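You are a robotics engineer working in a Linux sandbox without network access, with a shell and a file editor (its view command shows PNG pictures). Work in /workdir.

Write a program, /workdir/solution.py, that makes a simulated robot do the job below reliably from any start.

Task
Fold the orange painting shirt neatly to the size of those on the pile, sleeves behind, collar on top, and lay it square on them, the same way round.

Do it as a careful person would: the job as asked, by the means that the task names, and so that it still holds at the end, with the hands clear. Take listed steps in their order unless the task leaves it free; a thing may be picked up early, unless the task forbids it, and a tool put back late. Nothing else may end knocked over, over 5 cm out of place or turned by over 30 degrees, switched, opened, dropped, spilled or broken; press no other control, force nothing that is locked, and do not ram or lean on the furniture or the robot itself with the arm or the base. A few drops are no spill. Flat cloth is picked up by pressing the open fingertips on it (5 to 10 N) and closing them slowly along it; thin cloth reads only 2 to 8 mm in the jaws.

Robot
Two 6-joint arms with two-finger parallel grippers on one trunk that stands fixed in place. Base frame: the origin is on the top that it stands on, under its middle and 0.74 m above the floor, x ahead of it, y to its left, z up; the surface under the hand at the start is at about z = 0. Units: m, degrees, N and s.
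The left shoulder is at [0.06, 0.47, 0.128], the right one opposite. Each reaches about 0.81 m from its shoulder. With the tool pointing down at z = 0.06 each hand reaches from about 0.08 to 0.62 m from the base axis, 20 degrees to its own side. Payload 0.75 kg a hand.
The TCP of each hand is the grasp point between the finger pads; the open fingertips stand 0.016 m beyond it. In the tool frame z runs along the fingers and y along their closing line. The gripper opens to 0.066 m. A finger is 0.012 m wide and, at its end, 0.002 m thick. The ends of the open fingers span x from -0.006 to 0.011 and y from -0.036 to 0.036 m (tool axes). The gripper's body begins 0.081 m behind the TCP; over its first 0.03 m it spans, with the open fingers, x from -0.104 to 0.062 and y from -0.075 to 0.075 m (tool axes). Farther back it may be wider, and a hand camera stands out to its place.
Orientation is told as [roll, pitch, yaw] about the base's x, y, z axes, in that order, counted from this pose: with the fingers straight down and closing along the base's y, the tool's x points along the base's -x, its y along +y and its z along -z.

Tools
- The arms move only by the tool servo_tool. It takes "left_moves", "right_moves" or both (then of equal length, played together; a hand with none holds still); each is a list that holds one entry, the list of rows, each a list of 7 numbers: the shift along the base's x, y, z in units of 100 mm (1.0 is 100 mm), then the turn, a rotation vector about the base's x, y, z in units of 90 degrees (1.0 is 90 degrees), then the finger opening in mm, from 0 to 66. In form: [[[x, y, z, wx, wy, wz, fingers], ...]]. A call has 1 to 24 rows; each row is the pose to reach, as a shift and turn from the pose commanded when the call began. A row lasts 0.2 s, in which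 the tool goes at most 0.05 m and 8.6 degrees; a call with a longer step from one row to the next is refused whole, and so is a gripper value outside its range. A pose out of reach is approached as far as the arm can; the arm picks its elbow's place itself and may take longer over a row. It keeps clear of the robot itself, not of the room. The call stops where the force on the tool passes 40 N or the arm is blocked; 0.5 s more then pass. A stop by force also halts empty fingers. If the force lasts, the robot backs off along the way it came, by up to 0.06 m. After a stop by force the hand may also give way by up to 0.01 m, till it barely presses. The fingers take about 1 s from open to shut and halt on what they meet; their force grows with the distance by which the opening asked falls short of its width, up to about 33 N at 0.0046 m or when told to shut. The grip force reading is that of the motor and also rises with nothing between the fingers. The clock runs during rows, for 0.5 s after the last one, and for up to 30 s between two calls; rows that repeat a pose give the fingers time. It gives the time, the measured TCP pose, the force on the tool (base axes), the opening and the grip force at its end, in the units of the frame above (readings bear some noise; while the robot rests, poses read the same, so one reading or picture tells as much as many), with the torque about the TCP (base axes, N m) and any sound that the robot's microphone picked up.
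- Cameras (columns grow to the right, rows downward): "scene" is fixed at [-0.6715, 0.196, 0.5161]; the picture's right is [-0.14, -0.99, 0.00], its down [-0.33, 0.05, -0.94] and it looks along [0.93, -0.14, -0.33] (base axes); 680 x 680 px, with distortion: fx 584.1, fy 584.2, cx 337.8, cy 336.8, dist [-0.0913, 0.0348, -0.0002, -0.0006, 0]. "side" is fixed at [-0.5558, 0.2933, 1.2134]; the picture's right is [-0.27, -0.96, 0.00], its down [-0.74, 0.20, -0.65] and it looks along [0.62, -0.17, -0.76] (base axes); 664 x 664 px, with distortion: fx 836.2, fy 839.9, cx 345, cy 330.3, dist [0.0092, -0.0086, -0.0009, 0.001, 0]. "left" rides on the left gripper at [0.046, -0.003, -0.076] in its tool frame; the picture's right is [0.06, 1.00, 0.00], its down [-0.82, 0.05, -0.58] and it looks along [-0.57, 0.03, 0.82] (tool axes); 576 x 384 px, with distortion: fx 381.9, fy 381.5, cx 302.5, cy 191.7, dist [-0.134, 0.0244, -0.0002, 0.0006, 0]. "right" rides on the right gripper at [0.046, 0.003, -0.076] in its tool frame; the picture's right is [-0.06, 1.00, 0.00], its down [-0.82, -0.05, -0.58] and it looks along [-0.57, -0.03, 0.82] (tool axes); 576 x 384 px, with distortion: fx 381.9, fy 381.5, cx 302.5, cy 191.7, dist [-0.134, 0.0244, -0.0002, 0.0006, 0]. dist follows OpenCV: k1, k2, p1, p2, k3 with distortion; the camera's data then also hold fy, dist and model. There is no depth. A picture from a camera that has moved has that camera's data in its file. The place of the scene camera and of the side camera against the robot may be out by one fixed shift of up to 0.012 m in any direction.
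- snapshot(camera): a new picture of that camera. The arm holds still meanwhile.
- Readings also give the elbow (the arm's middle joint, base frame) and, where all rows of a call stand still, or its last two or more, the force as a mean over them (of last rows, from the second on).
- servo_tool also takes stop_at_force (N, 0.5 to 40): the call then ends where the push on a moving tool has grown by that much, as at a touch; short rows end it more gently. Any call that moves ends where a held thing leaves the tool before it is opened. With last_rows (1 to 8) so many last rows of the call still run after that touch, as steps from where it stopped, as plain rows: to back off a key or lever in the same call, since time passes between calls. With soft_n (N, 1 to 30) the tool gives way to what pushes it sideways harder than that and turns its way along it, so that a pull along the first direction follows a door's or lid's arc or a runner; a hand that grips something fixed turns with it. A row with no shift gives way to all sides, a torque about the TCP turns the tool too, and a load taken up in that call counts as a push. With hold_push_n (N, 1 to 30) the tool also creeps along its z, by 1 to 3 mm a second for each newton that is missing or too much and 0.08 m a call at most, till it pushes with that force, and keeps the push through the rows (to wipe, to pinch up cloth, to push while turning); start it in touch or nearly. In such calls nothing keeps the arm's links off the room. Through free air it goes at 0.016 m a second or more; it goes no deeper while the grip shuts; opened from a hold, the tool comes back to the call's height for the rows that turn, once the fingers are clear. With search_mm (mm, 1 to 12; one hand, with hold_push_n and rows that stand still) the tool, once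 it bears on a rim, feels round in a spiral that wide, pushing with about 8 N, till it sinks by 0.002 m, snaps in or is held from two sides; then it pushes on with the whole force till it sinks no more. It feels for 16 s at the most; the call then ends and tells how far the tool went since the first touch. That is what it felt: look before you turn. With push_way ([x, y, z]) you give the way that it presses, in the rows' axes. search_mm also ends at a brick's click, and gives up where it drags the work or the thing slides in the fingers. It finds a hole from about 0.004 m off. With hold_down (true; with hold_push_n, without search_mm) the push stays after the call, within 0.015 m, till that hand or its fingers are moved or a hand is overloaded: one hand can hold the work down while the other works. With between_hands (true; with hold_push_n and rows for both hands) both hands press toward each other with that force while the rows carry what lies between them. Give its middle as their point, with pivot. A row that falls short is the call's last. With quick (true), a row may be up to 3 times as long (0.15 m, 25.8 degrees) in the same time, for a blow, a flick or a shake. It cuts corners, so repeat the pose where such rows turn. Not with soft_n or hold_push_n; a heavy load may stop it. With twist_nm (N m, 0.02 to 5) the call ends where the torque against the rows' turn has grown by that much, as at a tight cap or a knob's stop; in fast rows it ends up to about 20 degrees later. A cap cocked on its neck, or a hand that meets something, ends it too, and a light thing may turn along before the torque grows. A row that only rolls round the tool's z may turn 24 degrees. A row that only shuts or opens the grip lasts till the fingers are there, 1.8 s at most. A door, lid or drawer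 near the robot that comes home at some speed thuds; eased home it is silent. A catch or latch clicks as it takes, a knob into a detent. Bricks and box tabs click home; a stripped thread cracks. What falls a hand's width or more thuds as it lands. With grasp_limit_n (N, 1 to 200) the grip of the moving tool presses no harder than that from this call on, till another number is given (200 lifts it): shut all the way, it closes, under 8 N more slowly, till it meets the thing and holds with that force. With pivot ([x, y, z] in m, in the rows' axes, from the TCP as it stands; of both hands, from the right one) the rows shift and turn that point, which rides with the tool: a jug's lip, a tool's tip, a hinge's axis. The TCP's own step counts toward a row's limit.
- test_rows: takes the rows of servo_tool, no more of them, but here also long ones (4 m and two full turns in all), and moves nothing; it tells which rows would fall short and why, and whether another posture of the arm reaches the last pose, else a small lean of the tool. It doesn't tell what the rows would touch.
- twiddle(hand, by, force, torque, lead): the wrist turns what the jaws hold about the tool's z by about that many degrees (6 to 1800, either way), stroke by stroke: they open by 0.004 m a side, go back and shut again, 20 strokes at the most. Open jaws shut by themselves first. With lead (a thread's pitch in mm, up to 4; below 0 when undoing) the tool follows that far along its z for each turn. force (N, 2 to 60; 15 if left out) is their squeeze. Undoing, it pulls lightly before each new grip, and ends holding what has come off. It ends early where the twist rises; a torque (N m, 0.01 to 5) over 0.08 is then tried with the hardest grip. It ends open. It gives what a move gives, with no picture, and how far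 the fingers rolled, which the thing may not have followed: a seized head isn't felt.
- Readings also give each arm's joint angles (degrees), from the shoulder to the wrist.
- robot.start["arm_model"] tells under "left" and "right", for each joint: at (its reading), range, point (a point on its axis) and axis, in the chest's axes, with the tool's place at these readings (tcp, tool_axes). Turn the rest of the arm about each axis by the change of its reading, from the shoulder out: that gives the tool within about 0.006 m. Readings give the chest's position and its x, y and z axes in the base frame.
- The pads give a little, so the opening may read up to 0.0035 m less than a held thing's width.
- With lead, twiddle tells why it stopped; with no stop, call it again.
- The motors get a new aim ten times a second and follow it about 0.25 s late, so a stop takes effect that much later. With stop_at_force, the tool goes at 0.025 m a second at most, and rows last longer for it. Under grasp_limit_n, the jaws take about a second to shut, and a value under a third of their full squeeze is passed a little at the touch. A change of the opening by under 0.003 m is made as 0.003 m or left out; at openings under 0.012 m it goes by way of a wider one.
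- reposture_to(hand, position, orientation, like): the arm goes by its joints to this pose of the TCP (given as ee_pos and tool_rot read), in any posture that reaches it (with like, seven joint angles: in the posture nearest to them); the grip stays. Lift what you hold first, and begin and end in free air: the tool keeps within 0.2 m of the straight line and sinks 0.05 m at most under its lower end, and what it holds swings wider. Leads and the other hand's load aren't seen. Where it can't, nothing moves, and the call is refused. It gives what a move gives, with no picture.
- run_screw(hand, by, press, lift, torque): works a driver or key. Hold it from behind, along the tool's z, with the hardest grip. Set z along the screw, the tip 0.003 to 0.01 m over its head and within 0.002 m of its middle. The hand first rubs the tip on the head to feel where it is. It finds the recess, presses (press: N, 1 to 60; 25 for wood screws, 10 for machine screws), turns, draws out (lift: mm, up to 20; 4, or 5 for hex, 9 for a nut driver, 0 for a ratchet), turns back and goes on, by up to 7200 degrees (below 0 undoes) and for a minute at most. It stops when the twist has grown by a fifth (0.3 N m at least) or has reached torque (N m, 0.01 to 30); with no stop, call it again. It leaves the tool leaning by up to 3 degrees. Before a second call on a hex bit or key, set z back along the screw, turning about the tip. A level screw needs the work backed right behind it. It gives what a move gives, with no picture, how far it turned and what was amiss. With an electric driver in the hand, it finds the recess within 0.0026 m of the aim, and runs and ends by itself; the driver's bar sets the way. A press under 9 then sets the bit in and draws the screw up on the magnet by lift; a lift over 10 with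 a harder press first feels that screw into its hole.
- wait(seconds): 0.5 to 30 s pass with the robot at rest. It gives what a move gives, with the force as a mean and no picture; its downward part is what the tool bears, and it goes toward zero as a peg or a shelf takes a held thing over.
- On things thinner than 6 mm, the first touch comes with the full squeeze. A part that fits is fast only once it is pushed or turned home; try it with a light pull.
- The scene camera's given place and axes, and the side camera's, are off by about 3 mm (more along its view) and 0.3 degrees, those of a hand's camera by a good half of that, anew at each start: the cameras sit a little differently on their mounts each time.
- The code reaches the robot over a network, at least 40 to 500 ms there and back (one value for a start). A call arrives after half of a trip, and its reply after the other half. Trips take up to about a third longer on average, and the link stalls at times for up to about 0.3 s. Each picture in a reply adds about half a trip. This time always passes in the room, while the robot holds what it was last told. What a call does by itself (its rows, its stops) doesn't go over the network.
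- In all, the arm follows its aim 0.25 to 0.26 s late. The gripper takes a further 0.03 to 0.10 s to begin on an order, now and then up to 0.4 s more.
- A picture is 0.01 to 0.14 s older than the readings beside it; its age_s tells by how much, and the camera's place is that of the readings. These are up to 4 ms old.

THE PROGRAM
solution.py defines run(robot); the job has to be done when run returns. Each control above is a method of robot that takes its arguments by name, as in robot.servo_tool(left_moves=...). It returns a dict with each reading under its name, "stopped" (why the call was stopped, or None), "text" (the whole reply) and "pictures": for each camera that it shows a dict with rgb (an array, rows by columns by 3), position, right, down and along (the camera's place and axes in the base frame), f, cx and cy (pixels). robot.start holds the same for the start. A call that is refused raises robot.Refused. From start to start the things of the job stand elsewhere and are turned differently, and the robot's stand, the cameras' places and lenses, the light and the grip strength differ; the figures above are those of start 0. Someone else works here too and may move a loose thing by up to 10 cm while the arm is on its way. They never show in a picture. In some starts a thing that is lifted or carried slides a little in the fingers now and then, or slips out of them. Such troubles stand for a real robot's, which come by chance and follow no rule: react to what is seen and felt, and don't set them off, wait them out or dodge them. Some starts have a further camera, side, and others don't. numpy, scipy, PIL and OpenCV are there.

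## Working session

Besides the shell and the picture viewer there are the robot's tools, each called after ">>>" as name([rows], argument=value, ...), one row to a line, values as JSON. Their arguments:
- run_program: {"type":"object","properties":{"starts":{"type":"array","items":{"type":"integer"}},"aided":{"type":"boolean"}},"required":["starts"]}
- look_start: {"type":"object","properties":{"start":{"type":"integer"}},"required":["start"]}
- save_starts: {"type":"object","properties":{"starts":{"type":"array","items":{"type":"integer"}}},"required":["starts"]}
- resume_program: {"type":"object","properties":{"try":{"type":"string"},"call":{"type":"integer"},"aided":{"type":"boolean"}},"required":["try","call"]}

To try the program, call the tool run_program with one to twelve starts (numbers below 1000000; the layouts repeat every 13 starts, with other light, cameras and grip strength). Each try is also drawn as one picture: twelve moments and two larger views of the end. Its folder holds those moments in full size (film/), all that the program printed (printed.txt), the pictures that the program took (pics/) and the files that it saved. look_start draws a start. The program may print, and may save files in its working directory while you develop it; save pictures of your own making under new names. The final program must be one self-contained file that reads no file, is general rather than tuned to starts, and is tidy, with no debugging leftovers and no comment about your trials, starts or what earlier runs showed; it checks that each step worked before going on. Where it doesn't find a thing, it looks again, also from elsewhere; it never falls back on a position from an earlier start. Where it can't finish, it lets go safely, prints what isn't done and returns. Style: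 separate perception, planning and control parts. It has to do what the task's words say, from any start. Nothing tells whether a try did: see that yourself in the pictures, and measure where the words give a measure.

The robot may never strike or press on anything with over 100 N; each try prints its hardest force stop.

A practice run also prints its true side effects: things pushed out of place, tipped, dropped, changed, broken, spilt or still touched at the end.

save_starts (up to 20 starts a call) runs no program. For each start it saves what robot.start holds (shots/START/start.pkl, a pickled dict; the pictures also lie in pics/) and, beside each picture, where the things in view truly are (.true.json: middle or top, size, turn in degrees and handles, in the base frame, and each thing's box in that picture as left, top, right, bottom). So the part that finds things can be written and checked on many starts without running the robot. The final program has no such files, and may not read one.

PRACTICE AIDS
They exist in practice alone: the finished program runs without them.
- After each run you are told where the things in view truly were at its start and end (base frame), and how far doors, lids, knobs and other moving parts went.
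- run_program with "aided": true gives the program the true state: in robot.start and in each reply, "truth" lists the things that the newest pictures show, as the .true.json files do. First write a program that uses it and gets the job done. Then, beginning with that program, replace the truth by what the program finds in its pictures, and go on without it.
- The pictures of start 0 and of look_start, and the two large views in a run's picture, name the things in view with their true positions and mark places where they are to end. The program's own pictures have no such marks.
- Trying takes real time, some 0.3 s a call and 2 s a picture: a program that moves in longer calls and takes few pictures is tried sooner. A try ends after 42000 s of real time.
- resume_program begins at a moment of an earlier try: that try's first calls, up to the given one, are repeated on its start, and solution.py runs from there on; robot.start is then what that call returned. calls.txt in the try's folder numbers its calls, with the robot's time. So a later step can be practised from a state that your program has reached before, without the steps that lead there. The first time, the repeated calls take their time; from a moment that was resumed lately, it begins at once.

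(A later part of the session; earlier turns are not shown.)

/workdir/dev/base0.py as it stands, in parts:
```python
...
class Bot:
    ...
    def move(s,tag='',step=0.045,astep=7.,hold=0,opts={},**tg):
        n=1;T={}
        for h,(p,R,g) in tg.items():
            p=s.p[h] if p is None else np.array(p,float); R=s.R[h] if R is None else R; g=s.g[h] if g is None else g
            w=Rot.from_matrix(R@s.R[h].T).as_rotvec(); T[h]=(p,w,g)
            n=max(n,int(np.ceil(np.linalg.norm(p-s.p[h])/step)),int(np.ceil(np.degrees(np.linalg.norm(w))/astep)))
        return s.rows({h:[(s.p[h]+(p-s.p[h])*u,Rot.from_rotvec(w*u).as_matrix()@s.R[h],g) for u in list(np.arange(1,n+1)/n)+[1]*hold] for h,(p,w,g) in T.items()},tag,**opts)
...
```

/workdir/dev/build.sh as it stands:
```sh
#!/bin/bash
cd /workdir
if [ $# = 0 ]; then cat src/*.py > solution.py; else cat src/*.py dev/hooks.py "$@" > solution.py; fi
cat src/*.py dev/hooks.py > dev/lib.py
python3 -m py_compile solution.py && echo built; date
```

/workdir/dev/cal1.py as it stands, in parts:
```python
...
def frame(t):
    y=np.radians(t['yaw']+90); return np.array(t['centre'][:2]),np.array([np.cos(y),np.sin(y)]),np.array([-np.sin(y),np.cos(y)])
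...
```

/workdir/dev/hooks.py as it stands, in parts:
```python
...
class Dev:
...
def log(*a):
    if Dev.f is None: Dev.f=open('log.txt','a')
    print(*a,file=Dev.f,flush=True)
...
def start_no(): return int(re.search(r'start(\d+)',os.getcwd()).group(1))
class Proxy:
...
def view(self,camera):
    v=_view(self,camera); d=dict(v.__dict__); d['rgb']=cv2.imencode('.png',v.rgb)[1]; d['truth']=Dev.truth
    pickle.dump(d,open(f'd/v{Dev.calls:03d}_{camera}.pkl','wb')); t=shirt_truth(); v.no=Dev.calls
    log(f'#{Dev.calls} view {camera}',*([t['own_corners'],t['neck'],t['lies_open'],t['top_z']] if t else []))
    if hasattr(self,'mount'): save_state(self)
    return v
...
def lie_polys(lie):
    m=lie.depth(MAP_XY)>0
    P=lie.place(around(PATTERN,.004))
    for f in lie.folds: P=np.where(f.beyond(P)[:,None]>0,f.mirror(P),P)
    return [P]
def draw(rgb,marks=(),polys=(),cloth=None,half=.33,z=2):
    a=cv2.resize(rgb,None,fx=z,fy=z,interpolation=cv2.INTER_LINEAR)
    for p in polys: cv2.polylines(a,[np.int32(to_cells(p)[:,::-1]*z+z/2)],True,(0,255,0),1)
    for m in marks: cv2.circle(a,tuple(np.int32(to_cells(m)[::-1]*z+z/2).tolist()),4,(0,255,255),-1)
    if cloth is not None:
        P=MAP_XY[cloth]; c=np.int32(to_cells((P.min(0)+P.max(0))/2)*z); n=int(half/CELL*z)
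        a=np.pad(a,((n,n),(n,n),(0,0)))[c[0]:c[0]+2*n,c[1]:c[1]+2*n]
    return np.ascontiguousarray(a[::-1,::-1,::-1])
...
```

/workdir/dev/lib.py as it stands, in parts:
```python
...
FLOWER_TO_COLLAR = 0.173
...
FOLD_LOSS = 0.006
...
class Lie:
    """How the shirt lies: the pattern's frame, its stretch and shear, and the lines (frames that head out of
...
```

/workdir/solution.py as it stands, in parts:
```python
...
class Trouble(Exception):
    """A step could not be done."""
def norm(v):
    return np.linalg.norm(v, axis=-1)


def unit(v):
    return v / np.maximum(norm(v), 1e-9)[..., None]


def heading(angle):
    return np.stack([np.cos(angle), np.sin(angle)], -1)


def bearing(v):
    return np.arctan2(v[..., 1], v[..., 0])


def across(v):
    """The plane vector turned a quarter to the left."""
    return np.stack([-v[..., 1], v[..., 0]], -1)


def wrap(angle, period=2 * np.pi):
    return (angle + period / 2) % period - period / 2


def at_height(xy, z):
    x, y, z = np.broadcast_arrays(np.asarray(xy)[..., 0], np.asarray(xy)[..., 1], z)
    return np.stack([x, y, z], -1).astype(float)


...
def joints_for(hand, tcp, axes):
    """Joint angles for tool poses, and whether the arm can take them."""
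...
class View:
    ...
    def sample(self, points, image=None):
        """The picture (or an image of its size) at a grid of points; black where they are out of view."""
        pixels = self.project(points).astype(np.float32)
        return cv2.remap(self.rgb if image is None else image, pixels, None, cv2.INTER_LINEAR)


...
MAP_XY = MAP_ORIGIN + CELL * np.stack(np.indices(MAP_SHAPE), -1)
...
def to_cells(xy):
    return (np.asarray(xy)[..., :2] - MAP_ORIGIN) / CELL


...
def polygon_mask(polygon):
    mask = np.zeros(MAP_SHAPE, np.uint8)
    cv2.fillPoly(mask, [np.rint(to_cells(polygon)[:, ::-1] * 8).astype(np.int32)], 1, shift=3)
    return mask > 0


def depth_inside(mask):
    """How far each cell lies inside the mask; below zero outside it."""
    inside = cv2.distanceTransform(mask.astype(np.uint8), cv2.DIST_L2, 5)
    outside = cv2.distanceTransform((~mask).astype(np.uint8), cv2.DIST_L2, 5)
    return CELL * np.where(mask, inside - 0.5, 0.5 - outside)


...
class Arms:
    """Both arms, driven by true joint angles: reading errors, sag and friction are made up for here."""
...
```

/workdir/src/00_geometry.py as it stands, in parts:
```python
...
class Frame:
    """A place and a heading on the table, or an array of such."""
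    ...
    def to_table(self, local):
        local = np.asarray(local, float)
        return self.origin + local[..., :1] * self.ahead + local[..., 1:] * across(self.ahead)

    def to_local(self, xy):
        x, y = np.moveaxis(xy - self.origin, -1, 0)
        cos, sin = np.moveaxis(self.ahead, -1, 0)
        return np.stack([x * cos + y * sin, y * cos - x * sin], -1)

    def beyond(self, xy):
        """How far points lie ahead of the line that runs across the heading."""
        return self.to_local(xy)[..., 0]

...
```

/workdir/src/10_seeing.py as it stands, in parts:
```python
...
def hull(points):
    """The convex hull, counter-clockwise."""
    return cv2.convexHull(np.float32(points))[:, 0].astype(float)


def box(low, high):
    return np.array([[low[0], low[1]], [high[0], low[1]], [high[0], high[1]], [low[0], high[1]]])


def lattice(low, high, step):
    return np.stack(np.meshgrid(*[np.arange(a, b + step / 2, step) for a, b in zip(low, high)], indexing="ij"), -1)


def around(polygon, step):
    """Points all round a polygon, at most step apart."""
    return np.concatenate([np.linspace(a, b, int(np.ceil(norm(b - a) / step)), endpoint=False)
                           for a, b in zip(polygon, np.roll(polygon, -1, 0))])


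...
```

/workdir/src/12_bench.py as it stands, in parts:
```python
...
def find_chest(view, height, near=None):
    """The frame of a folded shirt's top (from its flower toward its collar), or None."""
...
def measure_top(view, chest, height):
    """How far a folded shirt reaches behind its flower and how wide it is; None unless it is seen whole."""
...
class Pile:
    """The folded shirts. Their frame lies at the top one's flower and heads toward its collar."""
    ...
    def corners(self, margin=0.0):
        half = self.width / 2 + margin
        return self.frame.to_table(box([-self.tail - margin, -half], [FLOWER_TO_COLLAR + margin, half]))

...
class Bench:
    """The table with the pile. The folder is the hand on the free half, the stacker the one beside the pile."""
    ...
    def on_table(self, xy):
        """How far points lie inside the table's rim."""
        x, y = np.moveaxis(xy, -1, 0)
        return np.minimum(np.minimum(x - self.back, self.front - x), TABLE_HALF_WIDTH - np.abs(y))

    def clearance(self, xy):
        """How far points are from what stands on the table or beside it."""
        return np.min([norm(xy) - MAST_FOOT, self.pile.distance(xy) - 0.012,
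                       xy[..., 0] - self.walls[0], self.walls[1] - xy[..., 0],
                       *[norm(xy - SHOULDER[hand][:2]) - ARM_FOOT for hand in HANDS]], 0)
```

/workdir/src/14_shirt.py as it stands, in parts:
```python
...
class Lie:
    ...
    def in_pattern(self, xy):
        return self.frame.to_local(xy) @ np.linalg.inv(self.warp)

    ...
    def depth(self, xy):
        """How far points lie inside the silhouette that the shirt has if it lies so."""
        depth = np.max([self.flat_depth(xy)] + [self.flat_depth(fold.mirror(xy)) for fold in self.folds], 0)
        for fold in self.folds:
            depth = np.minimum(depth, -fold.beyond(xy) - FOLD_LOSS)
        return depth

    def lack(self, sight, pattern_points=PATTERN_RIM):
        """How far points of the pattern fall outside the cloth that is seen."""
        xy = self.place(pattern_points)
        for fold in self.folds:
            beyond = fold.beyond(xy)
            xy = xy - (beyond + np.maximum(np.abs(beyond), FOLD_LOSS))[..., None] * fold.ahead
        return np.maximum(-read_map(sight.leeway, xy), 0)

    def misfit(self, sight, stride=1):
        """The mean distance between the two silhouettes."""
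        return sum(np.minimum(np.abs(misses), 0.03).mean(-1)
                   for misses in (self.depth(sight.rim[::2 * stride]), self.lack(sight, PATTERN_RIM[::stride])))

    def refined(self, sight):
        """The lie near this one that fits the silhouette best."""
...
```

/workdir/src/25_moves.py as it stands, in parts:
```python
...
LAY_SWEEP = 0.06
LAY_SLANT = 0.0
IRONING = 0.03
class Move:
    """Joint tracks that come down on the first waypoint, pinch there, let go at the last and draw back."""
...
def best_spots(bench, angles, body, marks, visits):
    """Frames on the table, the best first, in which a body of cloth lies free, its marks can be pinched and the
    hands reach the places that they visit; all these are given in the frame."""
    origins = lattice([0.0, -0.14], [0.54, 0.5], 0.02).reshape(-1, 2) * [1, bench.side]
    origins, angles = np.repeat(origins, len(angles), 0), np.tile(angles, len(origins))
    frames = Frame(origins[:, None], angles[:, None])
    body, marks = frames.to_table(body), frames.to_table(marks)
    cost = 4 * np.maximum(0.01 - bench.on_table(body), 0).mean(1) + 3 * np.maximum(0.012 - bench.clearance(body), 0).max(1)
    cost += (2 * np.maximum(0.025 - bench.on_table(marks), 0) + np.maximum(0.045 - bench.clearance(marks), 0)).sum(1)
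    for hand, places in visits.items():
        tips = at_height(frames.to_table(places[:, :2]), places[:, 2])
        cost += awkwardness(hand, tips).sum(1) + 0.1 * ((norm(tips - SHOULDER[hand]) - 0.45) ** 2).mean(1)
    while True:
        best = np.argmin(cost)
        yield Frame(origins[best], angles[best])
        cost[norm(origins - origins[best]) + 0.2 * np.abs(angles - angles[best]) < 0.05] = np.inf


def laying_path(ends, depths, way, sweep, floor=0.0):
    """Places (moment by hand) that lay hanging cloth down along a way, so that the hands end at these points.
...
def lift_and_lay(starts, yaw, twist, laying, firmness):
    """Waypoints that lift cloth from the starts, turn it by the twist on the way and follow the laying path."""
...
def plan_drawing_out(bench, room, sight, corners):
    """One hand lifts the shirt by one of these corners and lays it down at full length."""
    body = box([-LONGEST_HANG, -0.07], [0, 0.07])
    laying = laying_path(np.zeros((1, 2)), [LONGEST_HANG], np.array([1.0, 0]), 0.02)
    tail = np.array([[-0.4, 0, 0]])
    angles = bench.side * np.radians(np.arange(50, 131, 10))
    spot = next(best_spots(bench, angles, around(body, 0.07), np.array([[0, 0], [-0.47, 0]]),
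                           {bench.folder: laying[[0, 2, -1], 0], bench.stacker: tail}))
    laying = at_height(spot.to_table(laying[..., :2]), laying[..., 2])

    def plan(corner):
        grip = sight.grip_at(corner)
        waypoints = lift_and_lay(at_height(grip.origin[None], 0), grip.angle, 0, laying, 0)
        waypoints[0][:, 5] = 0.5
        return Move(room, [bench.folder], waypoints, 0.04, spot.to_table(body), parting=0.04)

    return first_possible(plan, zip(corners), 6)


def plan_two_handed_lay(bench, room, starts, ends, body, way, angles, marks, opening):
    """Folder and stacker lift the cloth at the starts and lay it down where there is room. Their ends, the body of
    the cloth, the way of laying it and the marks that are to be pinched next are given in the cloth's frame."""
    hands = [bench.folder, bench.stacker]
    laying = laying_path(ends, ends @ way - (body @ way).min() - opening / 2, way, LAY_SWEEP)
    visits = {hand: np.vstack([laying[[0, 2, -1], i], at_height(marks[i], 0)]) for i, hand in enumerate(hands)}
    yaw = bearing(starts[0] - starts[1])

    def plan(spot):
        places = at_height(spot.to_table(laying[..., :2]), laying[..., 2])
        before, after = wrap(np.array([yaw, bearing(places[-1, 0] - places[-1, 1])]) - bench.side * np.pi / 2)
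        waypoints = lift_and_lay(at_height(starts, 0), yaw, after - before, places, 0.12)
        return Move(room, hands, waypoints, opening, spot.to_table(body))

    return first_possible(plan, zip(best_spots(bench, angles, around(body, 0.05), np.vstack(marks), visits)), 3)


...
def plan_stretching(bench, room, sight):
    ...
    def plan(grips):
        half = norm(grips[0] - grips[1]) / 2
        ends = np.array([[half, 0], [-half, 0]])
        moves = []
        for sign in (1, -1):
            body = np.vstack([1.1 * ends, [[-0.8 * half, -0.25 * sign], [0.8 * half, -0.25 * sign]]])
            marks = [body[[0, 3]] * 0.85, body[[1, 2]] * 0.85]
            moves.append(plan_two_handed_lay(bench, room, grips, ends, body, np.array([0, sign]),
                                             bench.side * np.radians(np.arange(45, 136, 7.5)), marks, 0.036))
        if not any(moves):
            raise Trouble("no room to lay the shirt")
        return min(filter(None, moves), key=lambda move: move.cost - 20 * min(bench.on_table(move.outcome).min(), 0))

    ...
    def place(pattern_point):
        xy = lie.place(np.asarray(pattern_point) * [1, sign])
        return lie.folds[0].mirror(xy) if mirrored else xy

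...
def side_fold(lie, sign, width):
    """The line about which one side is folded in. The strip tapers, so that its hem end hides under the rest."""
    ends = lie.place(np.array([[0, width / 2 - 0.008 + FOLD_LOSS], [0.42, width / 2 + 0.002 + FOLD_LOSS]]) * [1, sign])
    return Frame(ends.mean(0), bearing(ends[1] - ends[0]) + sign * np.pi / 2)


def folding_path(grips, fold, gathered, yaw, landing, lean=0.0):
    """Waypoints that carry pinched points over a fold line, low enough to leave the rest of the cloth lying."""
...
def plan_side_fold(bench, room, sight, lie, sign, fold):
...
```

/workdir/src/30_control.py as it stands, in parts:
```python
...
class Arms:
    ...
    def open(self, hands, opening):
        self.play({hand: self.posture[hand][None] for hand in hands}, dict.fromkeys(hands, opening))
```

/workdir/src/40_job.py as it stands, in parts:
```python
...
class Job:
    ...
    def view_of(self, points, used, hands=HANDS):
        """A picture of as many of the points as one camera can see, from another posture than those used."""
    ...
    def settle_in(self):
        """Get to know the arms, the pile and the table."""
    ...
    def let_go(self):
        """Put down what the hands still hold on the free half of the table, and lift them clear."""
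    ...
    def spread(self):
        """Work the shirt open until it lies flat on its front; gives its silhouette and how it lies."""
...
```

```bash
cd /workdir; sed -i 's/(body @ way).min() - opening \/ 2, way/(body @ way).min(), way/' src/25_moves.py
cat >> dev/hooks.py <<'E'

def VAR(name,options,salt=0):
    """balanced choice by start number"""
    import zlib
    k=STARTS.index(start_no()) if start_no() in STARTS else start_no()%12
    p=np.random.default_rng(zlib.crc32(name.encode())+salt).permutation(12); v=options[p[k]%len(options)]; log('VAR',name,v); return v
STARTS=[]; LIMIT=5400
class TimeUp(Exception): pass
def note(sight,name,lie=None,marks=(),polys=()):
    cv2.imwrite(f'm{Dev.calls:03d}_{name}.jpg',draw(sight.rgb,marks,(lie_polys(lie) if lie else [])+list(polys),sight.cloth))
    if lie: log('LIE',name,'misfit',round(lie.misfit(sight)*1e3,1),'lack',round(lie.lack(sight).max()*1e3),lie.frame.origin,round(np.degrees(lie.frame.angle)),'strain',lie.strain.round(3),'folds',len(lie.folds),'print',sight.petals.sum())
_rec=recognise
def recognise(sight):
    lie=_rec(sight)
    if 'runs' in os.getcwd(): note(sight,'rec',lie)
    return lie
_look,_act,_co,_settle,_lg=Job.look,Job.act,Arms.carry_out,Job.settle_in,Job.let_go
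def look(self,*a,**k):
    s=_look(self,*a,**k); Dev.state.update(bench=self.bench,expected=self.expected); save_state(self.arms)
    pickle.dump(([v.no for v in s.views],s.height,pack_bench(self.bench)),open(f'd/look{Dev.calls:03d}.pkl','wb')); return s
def pack_bench(b): p=b.pile; return {**b.__dict__,'pile':(p.frame.origin,p.frame.angle,p.height,p.tail,p.width)}
def unpack_bench(d):
    b=Bench.__new__(Bench); b.__dict__.update(d); p=d['pile']; b.pile=Pile(Frame(*p[:2]),*p[2:]); return b
def save_state(arms):
    d={k:v for k,v in arms.__dict__.items() if k not in('robot','room')}; d['room']=dict(arms.room.__dict__)
    st=dict(Dev.state)
    if 'bench' in st: st['bench']=pack_bench(st['bench'])
    pickle.dump((d,st),open(f'd/st{Dev.calls:03d}.pkl','wb'))
_mi=Move.__init__
def mi(self,*a,**k):
    self.name=[f.name for f in traceback.extract_stack() if f.name.startswith('plan_')][0][5:]; self.waypoints=a[2]
    try: _mi(self,*a,**k)
    except Trouble as e: log('noplan',self.name,e); raise
Move.__init__=mi
def co(self,move,*a):
    if time.time()-Dev.t0>LIMIT: raise TimeUp()
    log('MOVE',move.name,round(move.cost,2),move.count,'from',move.waypoints[0][:,:3].round(3).tolist(),'to',move.waypoints[-1][:,:3].round(3).tolist(),a)
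    r=_co(self,move,*a); log('held',r); Dev.last=move; return r
Arms.carry_out=co
def settle(self):
    _settle(self); b=self.bench; p=b.pile
    log('BENCH',b.back,b.front,b.walls,b.folder,p.corners().mean(0),np.degrees(p.frame.angle),p.height,p.tail,p.width,{h:np.degrees(e[:6]).round(1) for h,e in self.arms.errors.items()})
def lg(self): log('LETGO',traceback.format_exc().split('\n')[-2]); _lg(self)
Job.look,Job.settle_in,Job.let_go=look,settle,lg
E
cat > dev/x2.py <<'E'

STARTS=[0,1,2,3,4,5,6,7,9,10,11,12]; LIMIT=4500
def plan_half(bench,room,sight,lie,kind):
    mid=np.mean([lie.in_pattern(lie.place([.4,0])-f.beyond(lie.place([.4,0]))*f.ahead)[1] for f in lie.folds])
    ang=lie.folds[0].angle+wrap(lie.folds[1].angle+np.pi-lie.folds[0].angle)/2+np.pi/2; ang=lie.frame.angle+wrap(ang-lie.frame.angle,np.pi)
    fold=Frame(lie.place([.206,0]),ang); log('mid',mid)
    s,op,g,yaw={'a36':(.412,.036,.018,ang+np.pi/2),'a60':(.395,.06,.03,ang+np.pi/2),'x40':(.41,.036,0,ang),'x38':(.385,.04,0,ang)}[kind]
    w=folding_path(lie.place([[s,mid]]),fold,g,yaw,np.array([.03]))
    return Move(room,[bench.folder],w,op,lie.place(box([-.03,-.1],[.22,.1])),op,-.0*fold.ahead)
def plan_transfer(bench,room,chest,tail,kind,floor):
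    pile=bench.pile; L=tail+FLOWER_TO_COLLAR
    g,way,op,yaw={'fold':([[-tail+.022,0]],[-1,0],.054,np.pi/2),'foldx':([[-tail+.028,0]],[-1,0],.05,0),
      'fold2':([[-tail+.022,.06],[-tail+.022,-.06]],[-1,0],.054,np.pi/2),'collar2':([[.125,.062],[.125,-.062]],[1,0],.054,np.pi/2),
      'side':([[.065,.065]],[0,1],.06,0)}[kind]
    g=np.array(g,float); way=np.array(way,float); twist=wrap(pile.frame.angle-chest.angle); hands=[bench.stacker]
    if kind=='side' and bench.side*pile.frame.to_table(g)[0,1]>bench.side*pile.frame.to_table(g*[1,-1])[0,1]: g*=[1,-1]; way*=-1
    if len(g)==2:
        hands=[bench.folder,bench.stacker]; g=g[np.argsort(-bench.side*pile.frame.to_table(g)[:,1])]
    ga=0 if kind=='foldx' else op/2
    body=box([-tail,-.09],[FLOWER_TO_COLLAR,.09]); e=g-way*ga*.5
    lay=laying_path(e,e@way-(body@way).min(),way,.04,pile.height+.008); lay=at_height(pile.frame.to_table(lay[...,:2]),lay[...,2])
    w=lift_and_lay(at_height(chest.to_table(g),floor),chest.angle+yaw,twist,lay,2 if len(g)==1 else .12)
    return Move(room,hands,w,op,pile.corners(),op)
def top_of(job,poly,h,name):
    used={}
    for i in range(2):
        v=job.view_of(at_height(MAP_XY[depth_inside(polygon_mask(hull(poly)))>-.02],h),used)
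        c=find_chest(v,h,poly.mean(0)); m=Frame(poly.mean(0),0)
        cv2.imwrite(f'm{Dev.calls:03d}_{name}.jpg',v.sample(at_height(m.to_table(lattice([-.2,-.2],[.2,.2],.0008)),h))[::-1,::-1,::-1])
        if c: break
    size=c and measure_top(v,c,h); log('TOP',name,c and (c.origin,np.degrees(c.angle),job.bench.pile.frame.to_local(c.origin),np.degrees(wrap(c.angle-job.bench.pile.frame.angle))),size); job.arms.view('side')
    return c,size
def run(robot):
    global BITE,LAY_SWEEP,LAY_SLANT,IRONING
    BITE=VAR('bite',[.02,.03]); LAY_SLANT=VAR('slant',[0,.2]); IRONING=VAR('iron',[0,.03]); LAY_SWEEP=VAR('sweep',[.04,.08])
    half=VAR('half',['a36','a60','x40','x38']); tr=VAR('tr',[('fold','foldx'),('foldx','fold'),('fold2','side'),('collar2','fold'),('side','fold'),('fold','side')])
    job=Job(Proxy(robot)); job.settle_in(); bench,room=job.bench,job.arms.room
    for attempt in range(5):
        try:
            sight,lie=job.spread(); note(sight,'flat',lie)
            for sign in (-bench.side,bench.side):
                fold=side_fold(lie,sign,.182)
                if not job.act(plan_side_fold(bench,room,sight,lie,sign,fold)): raise Trouble('missed')
                sight=job.look(.008); lie=Lie(lie.frame,lie.folds+[fold],lie.strain).refined(sight).refined(sight); note(sight,'side',lie)
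                log('halfwidths',[(-f.beyond(lie.place([[0,0],[.42,0]]))-FOLD_LOSS).round(3) for f in lie.folds])
            job.arms.view('side')
            m=plan_half(bench,room,sight,lie,half); job.act(m)
            c,size=top_of(job,m.outcome,.022,'packet')
            for kind,floor in zip(tr,(.002,bench.pile.height+.009)):
                if not c: break
                for kk in (kind,'fold','foldx','side'):
                    try: m=plan_transfer(bench,room,c,min(size[0],.08) if size else .05,kk,floor); break
                    except Trouble: pass
                log('TRANSFER',kk); job.act(m); c,size=top_of(job,m.outcome,.06,'piled')
            return
        except Trouble: job.let_go()
        except TimeUp: return
E
cat > dev/fake.py <<'E'
"""kinematic stand-in for the robot with painted pictures and scripted cloth, to catch crashes before a run"""
import sys,os,pickle,json,numpy as np,shutil,cv2,glob,time
from scipy.spatial.transform import Rotation as Ro
k=int(sys.argv[1]); st=pickle.load(open(f'/workdir/shots/{k}/start.pkl','rb')); T=[t for f in glob.glob(f'/workdir/shots/{k}/pics/*.true.json') for t in json.load(open(f))['things']]
d=f'/tmp/runs/fake_start{k}'; shutil.rmtree(d,ignore_errors=True); os.makedirs(d); os.chdir(d)
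sys.path.insert(0,'/workdir'); import solution as S
from solution import Frame,box,heading,norm,at_height
p=max([t for t in T if 'folded' in t['name']],key=lambda t:t['centre'][2]); a=np.radians(p['yaw']+90); PILE=Frame(np.array(p['centre'][:2])-.0645*heading(a),a)
heap=np.array([t for t in T if 'painting' in t['name']][0]['centre'][:2]); side=-np.sign(p['centre'][1])
front={1:.6,7:.59,2:.455,5:.4,6:.47,11:.46,12:.4}.get(k%13,.645)
def fill(im,P,c): cv2.fillPoly(im,[np.int32((S.to_cells(P)[:,::-1]*2+.5)*8)],c,cv2.LINE_AA,3)
OR=(190,95,55,255)
def flower(im,f,cut=-.056):
    fill(im,f.to_table(box([cut,-.06],[.056,.06])),(225,220,205,255)); t=np.arange(16)*np.pi/8
    fill(im,f.to_table(heading(t)*np.tile([.047,.027],8)[:,None]),(80,85,158,255)); fill(im,f.to_table(heading(t)*.011),(230,170,40,255))
base=np.full((980,1320,4),(195,195,185,255),np.uint8)
fill(base,box([front,-1],[1,1]),(150,143,140,255) if side>0 else (60,58,55,255)); fill(base,box([-1,-1],[front-.7,1]),(150,143,140,255) if side<0 else (60,58,55,255))
top=np.zeros_like(base); fill(top,PILE.to_table(box([-.04,-.089],[.173,.089])),OR); flower(top,PILE,-.04)
class W: last=None; im=None; frame=None; folds=[]; n=0; h=.036
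def world():
    m=getattr(S.Dev,'last',None)
    if W.im is not None and m is W.last: return W.im
    W.last=m; W.im=im=base.copy()
    def paint(lie): im[cv2.resize((lie.depth(S.MAP_XY)>0).astype(np.uint8),None,fx=2,fy=2)>0]=OR
    if m is None: t=np.arange(9)*.7; fill(im,heap+heading(t+k)*np.array([.13,.09,.1,.08,.11,.09,.1,.11,.08])[:,None],OR)
    elif m.name=='drawing_out':
        o=m.outcome; f=Frame((o[1]+o[2])/2,S.bearing(o[1]-o[0])); fill(im,f.to_table([[.01,0],[-.15,.07],[-.38,.06],[-.46,0],[-.36,-.07],[-.15,-.07]]),OR)
    elif m.name=='stretching':
        A,B=m.waypoints[-1][:,:2]; n=S.unit((A+B)/2-m.outcome.mean(0)); sg=np.sign(S.across(A-B)@n)
        h,c=S.HEM_CORNER*[1,sg],S.COLLAR_TIP*[1,-sg]; ang=S.bearing(A-B)-S.bearing(c-h); paint(S.Lie(Frame(Frame(B,ang).to_table(-h),ang),[Frame(A+.006*n,S.bearing(n))]))
    elif m.name=='spreading':
        o=m.outcome; W.frame=Frame((o[0]+o[-1])/2,S.bearing(o[8]-(o[0]+o[-1])/2)); W.folds=[]; paint(S.Lie(W.frame)); W.n+=1
        if W.n==1: flower(im,Frame(W.frame.to_table([.267,0]),W.frame.angle))
    elif m.name=='side_fold':
        sg=np.sign(W.frame.to_local(m.waypoints[0][0,:2])[1]); W.folds.append(S.side_fold(S.Lie(W.frame),sg,.182)); paint(S.Lie(W.frame,W.folds))
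    elif m.name.startswith('half'):
        f=Frame(W.frame.to_table([.145,0]),W.frame.angle+np.pi); fill(im,f.to_table(box([-.055,-.09],[.165,.09])),OR); flower(im,f,-.055)
    else: W.h=.06
    return im
RAYS={}
def render(p):
    key=p['rgb'].shape
    if key not in RAYS:
        px=np.stack(np.meshgrid(np.arange(key[1]),np.arange(key[0])),-1).reshape(-1,1,2).astype(np.float32)
        u=cv2.undistortPoints(px,np.array([[p['f'],0,p['cx']],[0,p['fy'],p['cy']],[0,0,1]]),np.array(p['dist'],float)); RAYS[key]=at_height(u.reshape(*key[:2],2),1)
    r=RAYS[key]@np.array([p['right'],p['down'],p['along']]); c=np.array(p['position']); w=world()
    def at(im,z): return cv2.remap(im,np.float32(S.to_cells(c+r*((z-c[2])/np.minimum(r[...,2:],-1e-3)))[...,::-1]*2+.5),None,cv2.INTER_LINEAR,borderMode=cv2.BORDER_REPLICATE)
    a,b=at(w,.002),at(top,W.h); return np.where(b[...,3:]>250,b[...,:3],a[...,:3])
class R:
    start=st; Refused=ValueError; t=0
    P={h:np.array(st[h+'_ee_pos']) for h in S.HANDS}; A={h:Ro.from_euler('xyz',st[h+'_tool_rot'],degrees=True).as_matrix()@S.TOOL_DOWN for h in S.HANDS}
    P0=dict(P);A0=dict(A);last={k:v for k,v in st.items() if k!='pictures'}; rng=np.random.default_rng(k)
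    def servo_tool(s,**k):
        o=dict(s.last); o['stopped']=None; cut=None
        shut=[h for h in S.HANDS if h+'_moves' in k and k[h+'_moves'][0][0][6]==0 and o[h+'_grip_width']>0]
        if shut and s.rng.random()<float(os.environ.get('SLIP',0)): cut=1+s.rng.integers(sum(r[6]==0 for r in k[shut[0]+'_moves'][0]))
        for h in S.HANDS:
            if h+'_moves' in k:
                r=np.array(k[h+'_moves'][0]);n=len(r);assert n<=24 and np.isfinite(r).all() and 0<=r[:,6].min() and r[:,6].max()<=66
                z=np.vstack([np.zeros(7),r]); f=3 if k.get('quick') else 1; Q=Ro.from_rotvec(z[:,3:6]*np.pi/2)
                assert norm(np.diff(z[:,:3],axis=0)).max()<=.5*f and (Q[1:]*Q[:-1].inv()).magnitude().max()<np.radians(8.6*f)
                r=r[:cut]; s.P[h]=s.P[h]+r[-1,:3]/10; s.A[h]=Ro.from_rotvec(r[-1,3:6]*np.pi/2).as_matrix()@s.A[h]
                q=S.joints_for(h,s.P[h],s.A[h])[0]
                o[h+'_ee_pos']=s.P[h];o[h+'_tool_rot']=Ro.from_matrix(s.A[h]@S.TOOL_DOWN).as_euler('xyz',degrees=True);o[h+'_grip_width']=max(r[-1,6]/1e3,.003)
        if cut: o['stopped']='slip'; o[shut[s.rng.integers(len(shut))]+'_grip_width']=0.
        s.t+=n*.2+.8;o['clock']=s.t;s.last=o;return o
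    def snapshot(s,camera):
        p=dict(st['pictures'][camera]);s.t+=.2
        if camera in s.P:
            M=s.A[camera]@s.A0[camera].T;p['position']=s.P[camera]+M@(p['position']-s.P0[camera])
            for a in('right','down','along'):p[a]=M@p[a]
            p['rgb']=render(p)
        return {'pictures':{camera:p}}
S.sag=lambda hand,q: 0*q
t=time.time(); S.run(R()); print(k,'ok',round(time.time()-t))
E
dev/build.sh dev/x2.py; export OMP_NUM_THREADS=1 OPENBLAS_NUM_THREADS=1; (python3 dev/fake.py 0 & python3 dev/fake.py 5; wait) 2>&1 | tail -30; grep -hv "^#" /tmp/runs/fake_start{0,5}/log.txt | cut -c1-220
```

```text
built
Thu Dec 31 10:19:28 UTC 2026
0 ok 38
5 ok 40
VAR bite 0.02
VAR slant 0
VAR iron 0
VAR sweep 0.08
VAR half x38
VAR tr ('foldx', 'fold')
BENCH -0.055 0.645 (np.float64(-0.255), np.float64(0.645)) left [ 0.2401 -0.1583] 7.070199647039161 0.036057922423012735 0.04599999999999992 0.178 {'left': array([-0., -0., -0.,  0., -0.,  0.]), 'right': array([-0., -0.,
LIE rec misfit 26.7 lack 267 [0.0768 0.242 ] 25 strain [-0.011 -0.005 -0.017] folds 1 print 0
MOVE drawing_out 0.17 45 from [[0.308, 0.195, 0.0]] to [[0.4, 0.42, 0.012]] ()
held True
LIE rec misfit 25.8 lack 124 [0.1634 0.0877] 90 strain [-0.011 -0.006 -0.017] folds 1 print 0
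MOVE stretching 0.2 32 from [[0.391, 0.41, 0.0], [0.118, 0.084, 0.0]] to [[0.326, 0.424, 0.012], [0.114, 0.056, 0.012]] ()
held True
LIE rec misfit 0.9 lack 2 [0.2653 0.044 ] 445 strain [-0.001 -0.     0.002] folds 1 print 0
MOVE spreading 0.68 42 from [[0.532, 0.349, 0.0], [0.409, 0.05, 0.0]] to [[-0.018, 0.265, 0.012], [0.106, -0.034, 0.012]] ()
held True
LIE rec misfit 0.7 lack 2 [ 0.2399 -0.039 ] 95 strain [-0.004 -0.005  0.001] folds 0 print 807
MOVE spreading 0.63 42 from [[0.448, 0.307, 0.0], [0.381, -0.008, 0.0]] to [[-0.016, 0.265, 0.012], [0.106, -0.033, 0.012]] ()
held True
LIE rec misfit 0.7 lack 2 [ 0.2399 -0.039 ] 95 strain [-0.004 -0.005  0.001] folds 0 print 0
LIE flat misfit 0.7 lack 2 [ 0.2399 -0.039 ] 95 strain [-0.004 -0.005  0.001] folds 0 print 0
MOVE side_fold 0.02 16 from [[0.448, 0.307, 0.0], [0.381, -0.008, 0.0]] to [[0.186, 0.29, 0.018], [0.293, -0.014, 0.014]] ()
held True
LIE side misfit 0.8 lack 2 [ 0.2419 -0.0387] 95 strain [-0.008 -0.002  0.008] folds 1 print 0
halfwidths [array([0.08 , 0.089])]
MOVE side_fold 0.02 16 from [[-0.026, 0.265, 0.0], [0.098, -0.032, 0.0]] to [[0.237, 0.295, 0.018], [0.184, -0.022, 0.014]] ()
held True
LIE side misfit 0.6 lack 2 [ 0.2407 -0.0393] 95 strain [-0.007 -0.     0.   ] folds 2 print 0
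halfwidths [array([0.081, 0.092]), array([0.081, 0.091])]
mid -0.0006058158273883896
MOVE half 0.01 20 from [[0.207, 0.341, 0.0]] to [[0.239, -0.013, 0.03]] ()
held True
TOP packet (array([0.2281, 0.0981]), np.float64(-84.96193060479591), array([0.0832, 0.2559]), np.float64(-92.02859247587335)) (np.float64(0.059999999999999935), np.float64(0.17400000000000002))
TRANSFER foldx
MOVE transfer 0.46 30 from [[0.225, 0.13, 0.002]] to [[0.145, -0.17, 0.056]] ()
held True
TOP piled (array([ 0.177 , -0.1661]), np.float64(7.060465770334084), array([0., 0.]), np.float64(-0.0061961007433531026)) (np.float64(0.04599999999999992), np.float64(0.178))
TRANSFER fold
MOVE transfer 0.01 26 from [[0.153, -0.169, 0.045]] to [[0.167, -0.167, 0.056]] ()
held True
TOP piled (array([ 0.177 , -0.1661]), np.float64(7.0778404065247855), array([-0.,  0.]), np.float64(0.011178535447348375)) (np.float64(0.04599999999999992), np.float64(0.178))
VAR bite 0.02
VAR slant 0
VAR iron 0.03
VAR sweep 0.08
VAR half a60
VAR tr ('side', 'fold')
BENCH -0.258 0.4 (np.float64(-0.458), np.float64(0.65)) right [0.1508 0.2518] -146.13870807821152 0.03609731017463363 0.04599999999999992 0.178 {'left': array([-0., -0.,  0., -0., -0., -0.]), 'right': array([-0., -0.,  0
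LIE rec misfit 27.5 lack 297 [0.4045 0.1406] 208 strain [-0.007 -0.006 -0.017] folds 1 print 0
MOVE drawing_out 0.15 45 from [[0.235, -0.219, 0.0]] to [[0.32, -0.48, 0.012]] ()
held True
LIE rec misfit 26.2 lack 121 [ 0.0841 -0.1563] -15 strain [-0.013 -0.005 -0.008] folds 1 print 0
noplan stretching the left hand cannot follow the path
MOVE stretching 0.16 40 from [[0.314, -0.469, 0.0], [0.1, -0.099, 0.0]] to [[-0.09, -0.31, 0.012], [0.17, 0.03, 0.012]] ()
held True
LIE rec misfit 0.9 lack 2 [0.0215 0.0608] -102 strain [-0.001 -0.001 -0.001] folds 1 print 0
MOVE spreading 0.23 48 from [[-0.244, -0.188, 0.0], [-0.124, 0.075, 0.0]] to [[-0.185, -0.142, 0.012], [-0.076, 0.127, 0.012]] ()
LETGO solution.Trouble: no free way for the arms
LIE rec misfit 0.9 lack 2 [0.0213 0.0611] -102 strain [-0.003 -0.     0.004] folds 1 print 0
MOVE spreading 0.23 48 from [[-0.244, -0.188, 0.0], [-0.124, 0.075, 0.0]] to [[-0.186, -0.141, 0.012], [-0.076, 0.127, 0.012]] ()
LETGO solution.Trouble: no free way for the arms
LIE rec misfit 0.9 lack 2 [0.0213 0.0611] -102 strain [-0.003 -0.     0.004] folds 1 print 0
MOVE spreading 0.23 48 from [[-0.244, -0.188, 0.0], [-0.124, 0.075, 0.0]] to [[-0.186, -0.141, 0.012], [-0.076, 0.127, 0.012]] ()
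LETGO solution.Trouble: no free way for the arms
LIE rec misfit 0.9 lack 2 [0.0213 0.0611] -102 strain [-0.003 -0.     0.004] folds 1 print 0
MOVE spreading 0.23 48 from [[-0.244, -0.188, 0.0], [-0.124, 0.075, 0.0]] to [[-0.186, -0.141, 0.012], [-0.076, 0.127, 0.012]] ()
LETGO solution.Trouble: no free way for the arms
LIE rec misfit 0.9 lack 2 [0.0213 0.0611] -102 strain [-0.003 -0.     0.004] folds 1 print 0
MOVE spreading 0.23 48 from [[-0.244, -0.188, 0.0], [-0.124, 0.075, 0.0]] to [[-0.186, -0.141, 0.012], [-0.076, 0.127, 0.012]] ()
LETGO solution.Trouble: no free way for the arms
```

```bash
cd /workdir; python3 - <<'E'
s=open('src/25_moves.py').read()
s=s.replace('''    body, marks = frames.to_table(body), frames.to_table(marks)
    cost = 4 * np.maximum(0.01 - bench.on_table(body), 0).mean(1) + 3 * np.maximum(0.012 - bench.clearance(body), 0).max(1)
''','''    inside = [point for point in lattice(body.min(0) + 0.03, body.max(0), 0.06).reshape(-1, 2)
              if cv2.pointPolygonTest(np.float32(body), point, False) > 0]
    body, marks = frames.to_table(np.vstack([around(body, 0.05), inside])), frames.to_table(marks)
    intrusion = np.maximum(0.012 - bench.clearance(body), 0)
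    cost = 4 * np.maximum(0.01 - bench.on_table(body), 0).mean(1)
    cost += 3 * intrusion.max(1) + 20 * intrusion[:, -len(inside):].max(1)
''')
s=s.replace("around(body, 0.07), np.array","body, np.array").replace("angles, around(body, 0.05), np.vstack(marks)","angles, body, np.vstack(marks)")
s=s.replace("tail = np.array([[-0.4, 0, 0]])","tail = np.array([[-0.38, 0, 0], [-0.48, 0, 0]])").replace("np.radians(np.arange(50, 131, 10))","np.radians(np.arange(70, 111, 10))")
open('src/25_moves.py','w').write(s)
E
cat > dev/fakeall.sh <<'E'
#!/bin/bash
export OMP_NUM_THREADS=1 OPENBLAS_NUM_THREADS=1
cd /workdir; echo ${@:-0 1 2 3 4 5 6 7 8 9 10 11 12} | xargs -n1 -P2 python3 dev/fake.py 2>&1 | tail -40 | tr '\n' ';' | sed 's/; /\n /g'; echo
E
chmod +x dev/fakeall.sh; dev/build.sh dev/x2.py; dev/fakeall.sh; for k in 0 1 2 3 4 5 6 7 9 10 11 12; do echo "== $k" $(grep -E "noplan|LETGO|TRANSFER|VAR tr" /tmp/runs/fake_start$k/log.txt | cut -c1-32); grep MOVE /tmp/runs/fake_start$k/log.txt | awk '{printf "%s %s/%s; ",substr($2,1,4),$3,$4}'; grep "LIE flat" /tmp/runs/fake_start$k/log.txt | cut -c27-52; done; grep MOVE /tmp/runs/fake_start{5,12}/log.txt -h | cut -c1-150
```

```text
built
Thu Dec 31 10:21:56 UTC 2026
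            ~~~~~~~~~~~~~~~~~~~^^^^^^
  File "/workdir/solution.py", line 1526, in co
    r=_co(self,move,*a)
 log('held',r)
 Dev.last=move
 return r
  File "/workdir/solution.py", line 1289, in carry_out
    self.play({hand: track[order] for hand, track in move.tracks.items()}, dict.fromkeys(move.tracks, openings))
    ~~~~~~~~~^^^^^^^^^^^^^^^^^^^^^^^^^^^^^^^^^^^^^^^^^^^^^^^^^^^^^^^^^^^^^^^^^^^^^^^^^^^^^^^^^^^^^^^^^^^^^^^^^^^
  File "/workdir/solution.py", line 1229, in play
    self.send({hand: np.stack([np.interp(chunk, np.arange(count + 1), joint) for joint in track.T], -1)
    ~~~~~~~~~^^^^^^^^^^^^^^^^^^^^^^^^^^^^^^^^^^^^^^^^^^^^^^^^^^^^^^^^^^^^^^^^^^^^^^^^^^^^^^^^^^^^^^^^^^
               for hand, track in tracks.items()},
               ^^^^^^^^^^^^^^^^^^^^^^^^^^^^^^^^^^^
              {hand: grips[hand][np.ceil(chunk - 1e-9).astype(int) - 1] for hand in tracks}, quick)
              ^^^^^^^^^^^^^^^^^^^^^^^^^^^^^^^^^^^^^^^^^^^^^^^^^^^^^^^^^^^^^^^^^^^^^^^^^^^^^^^^^^^^^
  File "/workdir/solution.py", line 1456, in send
    try: _send(self,tracks,openings,quick)
         ~~~~~^^^^^^^^^^^^^^^^^^^^^^^^^^^^
  File "/workdir/solution.py", line 1245, in send
    self.reply = self.robot.servo_tool(**moves, **({"quick": True} if quick else {}))
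                 ~~~~~~~~~~~~~~~~~~~~~^^^^^^^^^^^^^^^^^^^^^^^^^^^^^^^^^^^^^^^^^^^^^^^
  File "/workdir/solution.py", line 1444, in f
    o=getattr(s.r,n)(**k)
 Dev.calls+=1
  File "/workdir/dev/fake.py", line 61, in servo_tool
    assert norm(np.diff(z[:,:3],axis=0)).max()<=.5*f and (Q[1:]*Q[:-1].inv()).magnitude().max()<np.radians(8.6*f)
           ^^^^^^^^^^^^^^^^^^^^^^^^^^^^^^^^^^^^^^^^^^^^^^^^^^^^^^^^^^^^^^^^^^^^^^^^^^^^^^^^^^^^^^^^^^^^^^^^^^^^^^;AssertionError;0 ok 46;2 ok 46;3 ok 46;5 ok 35;4 ok 42;6 ok 37;8 ok 36;9 ok 38;10 ok 50;11 ok 45;Traceback (most recent call last):
  File "/workdir/dev/fake.py", line 8, in <module>
    p=max([t for t in T if 'folded' in t['name']],key=lambda t:t['centre'][2])
 a=np.radians(p['yaw']+90)
 PILE=Frame(np.array(p['centre'][:2])-.0645*heading(a),a);ValueError: max() iterable argument is empty;7 ok 373;
== 0 VAR tr ('foldx', 'fold') TRANSFER foldx TRANSFER fold
draw 0.18/45; stre 0.2/32; spre 0.67/43; spre 0.63/42; side 0.02/16; side 0.02/16; half 0.01/20; tran 0.46/30; tran 0.01/26;  [ 0.2399 -0.039 ] 95 stra
== 1 VAR tr ('fold2', 'side') noplan stretching the left hand TRANSFER fold2
draw 0.17/43; stre 0.17/32; spre 0.64/45; spre 0.75/42; side 0.02/17; side 0.01/17; half 0.04/20; tran 1.57/31;  [ 0.2002 -0.1392] 80 stra
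== 2 VAR tr ('collar2', 'fold') TRANSFER collar2 TRANSFER fold
draw 0.17/43; stre 0.04/35; spre 0.58/46; spre 0.59/42; side 0.02/17; side 0.0/17; half 0.05/20; tran 0.29/26; tran 0.01/26;  [0.22  0.119] 265 strain 
== 3 VAR tr ('fold', 'foldx') TRANSFER fold TRANSFER foldx
draw 0.18/42; stre 0.11/29; spre 0.45/45; spre 0.44/42; side 0.02/17; side 0.0/17; half 0.03/20; tran 0.03/30; tran 0.0/27;  [ 0.2198 -0.1183] 90 stra
== 4 VAR tr ('fold', 'side') TRANSFER fold TRANSFER side
draw 0.18/42; stre 0.11/29; spre 0.64/45; spre 0.63/42; side 0.02/16; side 0.01/16; half 0.02/20; tran 0.01/30; tran 0.03/23;  [ 0.22  -0.099] 85 strain
== 5 VAR tr ('side', 'fold') TRANSFER side TRANSFER fold
draw 0.17/43; stre 0.03/35; spre 0.4/47; spre 0.39/42; side 0.01/17; side 0.03/17; half 0.04/18; tran 0.03/27; tran 0.0/26; 6 [0.1799 0.119 ] 265 stra
== 6 VAR tr ('fold2', 'side') TRANSFER fold2 TRANSFER side
draw 0.19/45; stre 0.05/36; spre 0.49/49; spre 0.51/42; side 0.02/16; side 0.01/16; half 0.01/20; tran 0.52/33; tran 0.02/23;  [0.2202 0.0989] 265 strai
== 7 VAR tr ('fold', 'foldx') noplan stretching the left hand noplan spreading the right hand noplan spreading the right hand noplan spreading the right hand noplan stretching the left hand noplan spreading the right hand noplan spreading the right hand noplan spreading the right hand noplan stretching the left hand noplan spreading the right hand noplan spreading the right hand noplan spreading the right hand noplan stretching the left hand noplan spreading the right hand noplan spreading the right hand noplan spreading the right hand noplan stretching the left hand noplan spreading the right hand noplan spreading the right hand noplan spreading the right hand noplan stretching the left hand LETGO solution.Trouble: the shir noplan spreading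 the right hand noplan spreading the right hand noplan spreading the right hand noplan stretching the left hand noplan stretching the left hand noplan stretching the left hand noplan spreading the right hand noplan spreading the right hand noplan spreading the right hand noplan stretching the left hand noplan spreading the right hand noplan spreading the right hand noplan spreading the right hand noplan stretching the left hand noplan spreading the right hand noplan spreading the right hand noplan spreading the right hand noplan stretching the left hand noplan spreading the right hand noplan spreading the right hand noplan spreading the right hand noplan stretching the left hand noplan spreading the right hand noplan spreading the right hand noplan spreading the right hand noplan stretching the left hand noplan spreading the right hand noplan spreading the right hand noplan spreading the right hand LETGO solution.Trouble: the shir noplan stretching the left hand noplan spreading the right hand noplan spreading the right hand noplan spreading the right hand noplan stretching the left hand noplan spreading the right hand noplan spreading the right hand noplan spreading the right hand noplan stretching the left hand noplan spreading the right hand noplan spreading the right hand noplan spreading the right hand noplan stretching the left hand noplan spreading the right hand noplan spreading the right hand noplan spreading the right hand noplan stretching the left hand noplan spreading the right hand noplan spreading the right hand noplan spreading the right hand noplan stretching the left hand noplan spreading the right hand noplan spreading the right hand noplan spreading the right hand LETGO solution.Trouble: the shir noplan stretching the left hand noplan spreading the right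 hand noplan spreading the right hand noplan spreading the right hand noplan stretching the left hand noplan spreading the right hand noplan spreading the right hand noplan spreading the right hand noplan stretching the left hand noplan spreading the right hand noplan spreading the right hand noplan spreading the right hand noplan stretching the left hand noplan spreading the right hand noplan spreading the right hand noplan spreading the right hand noplan stretching the left hand noplan spreading the right hand noplan spreading the right hand noplan spreading the right hand noplan stretching the left hand noplan spreading the right hand noplan spreading the right hand noplan spreading the right hand LETGO solution.Trouble: the shir noplan stretching the left hand noplan spreading the right hand noplan spreading the right hand noplan spreading the right hand noplan stretching the left hand noplan spreading the right hand noplan spreading the right hand noplan spreading the right hand noplan stretching the left hand noplan spreading the right hand noplan spreading the right hand noplan spreading the right hand noplan stretching the left hand noplan spreading the right hand noplan spreading the right hand noplan spreading the right hand noplan stretching the left hand noplan spreading the right hand noplan spreading the right hand noplan spreading the right hand noplan stretching the left hand noplan spreading the right hand noplan spreading the right hand noplan spreading the right hand LETGO solution.Trouble: the shir
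draw 0.19/43; stre 0.2/33; draw 0.17/47; stre 0.2/33; draw 0.17/47; stre 0.2/33; draw 0.17/47; stre 0.2/33; draw 0.17/47; stre 0.2/33; draw 0.17/47; stre 0.2/33; stre 0.62/32; draw 0.16/45; stre 0.2/33; draw 0.17/47; stre 0.2/33; draw 0.17/47; stre 0.2/33; draw 0.17/47; stre 0.2/33; draw 0.17/47; stre 0.2/33; draw 0.17/47; stre 0.2/33; draw 0.17/47; stre 0.2/33; draw 0.17/47; stre 0.2/33; draw 0.17/47; stre 0.2/33; draw 0.17/47; stre 0.2/33; draw 0.17/47; stre 0.2/33; draw 0.17/47; stre 0.2/33; draw 0.17/47; stre 0.2/33; draw 0.17/47; stre 0.2/33; draw 0.17/47; stre 0.2/33; draw 0.17/47; stre 0.2/33; draw 0.17/47; stre 0.2/33; draw 0.17/47; stre 0.2/33; draw 0.17/47; stre 0.2/33; draw 0.17/47; stre 0.2/33; draw 0.17/47; stre 0.2/33; draw 0.17/47; stre 0.2/33; draw 0.17/47; stre 0.2/33; draw 0.17/47; == 9 VAR tr ('side', 'fold') TRANSFER side TRANSFER fold
draw 0.17/43; stre 0.08/29; spre 0.42/44; spre 0.41/42; side 0.02/16; side 0.0/16; half 0.02/20; tran 0.05/25; tran 0.01/26;  [ 0.2198 -0.1182] 90 stra
== 10 VAR tr ('collar2', 'fold') TRANSFER collar2 TRANSFER fold
draw 0.19/43; stre 0.11/28; spre 0.79/45; spre 0.76/42; side 0.02/16; side 0.0/16; half 0.02/18; tran 1.81/29; tran 0.02/26;  [ 0.2198 -0.099 ] 90 stra
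== 11 VAR tr ('fold', 'side') TRANSFER fold TRANSFER side
draw 0.16/45; stre 0.04/30; spre 0.38/45; spre 0.4/42; side 0.02/16; side 0.02/16; half 0.0/20; tran 0.02/29; tran 0.02/23;  [0.1998 0.0989] 270 strai
== 12
MOVE drawing_out 0.17 43 from [[0.235, -0.219, 0.0]] to [[0.3, -0.5, 0.012]] ()
MOVE stretching 0.03 35 from [[0.297, -0.491, 0.0], [0.15, -0.087, 0.0]] to [[0.218, -0.339, 0.012], [0.382, 0.059, 0.012]] ()
MOVE spreading 0.4 47 from [[0.006, -0.288, 0.0], [0.087, 0.027, 0.0]] to [[-0.078, -0.186, 0.012], [0.045, 0.115, 0.012]] ()
MOVE spreading 0.39 42 from [[0.384, -0.227, 0.0], [0.323, 0.088, 0.0]] to [[-0.071, -0.186, 0.012], [0.044, 0.113, 0.012]] ()
MOVE side_fold 0.01 17 from [[0.384, -0.227, 0.0], [0.323, 0.088, 0.0]] to [[0.13, -0.211, 0.018], [0.231, 0.094, 0.014]] ()
MOVE side_fold 0.03 17 from [[-0.084, -0.185, 0.0], [0.038, 0.112, 0.0]] to [[0.177, -0.214, 0.018], [0.122, 0.103, 0.014]] ()
MOVE half 0.04 18 from [[0.147, -0.271, 0.0]] to [[0.174, 0.042, 0.03]] ()
MOVE transfer 0.03 27 from [[0.238, 0.033, 0.002]] to [[0.122, 0.292, 0.056]] ()
MOVE transfer 0.0 26 from [[0.223, 0.301, 0.045]] to [[0.212, 0.293, 0.056]] ()grep: /tmp/runs/fake_start12/log.txt: No such file or directory
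grep: /tmp/runs/fake_start12/log.txt: No such file or directory
grep: /tmp/runs/fake_start12/log.txt: No such file or directory
grep: /tmp/runs/fake_start12/log.txt: No such file or directory
```

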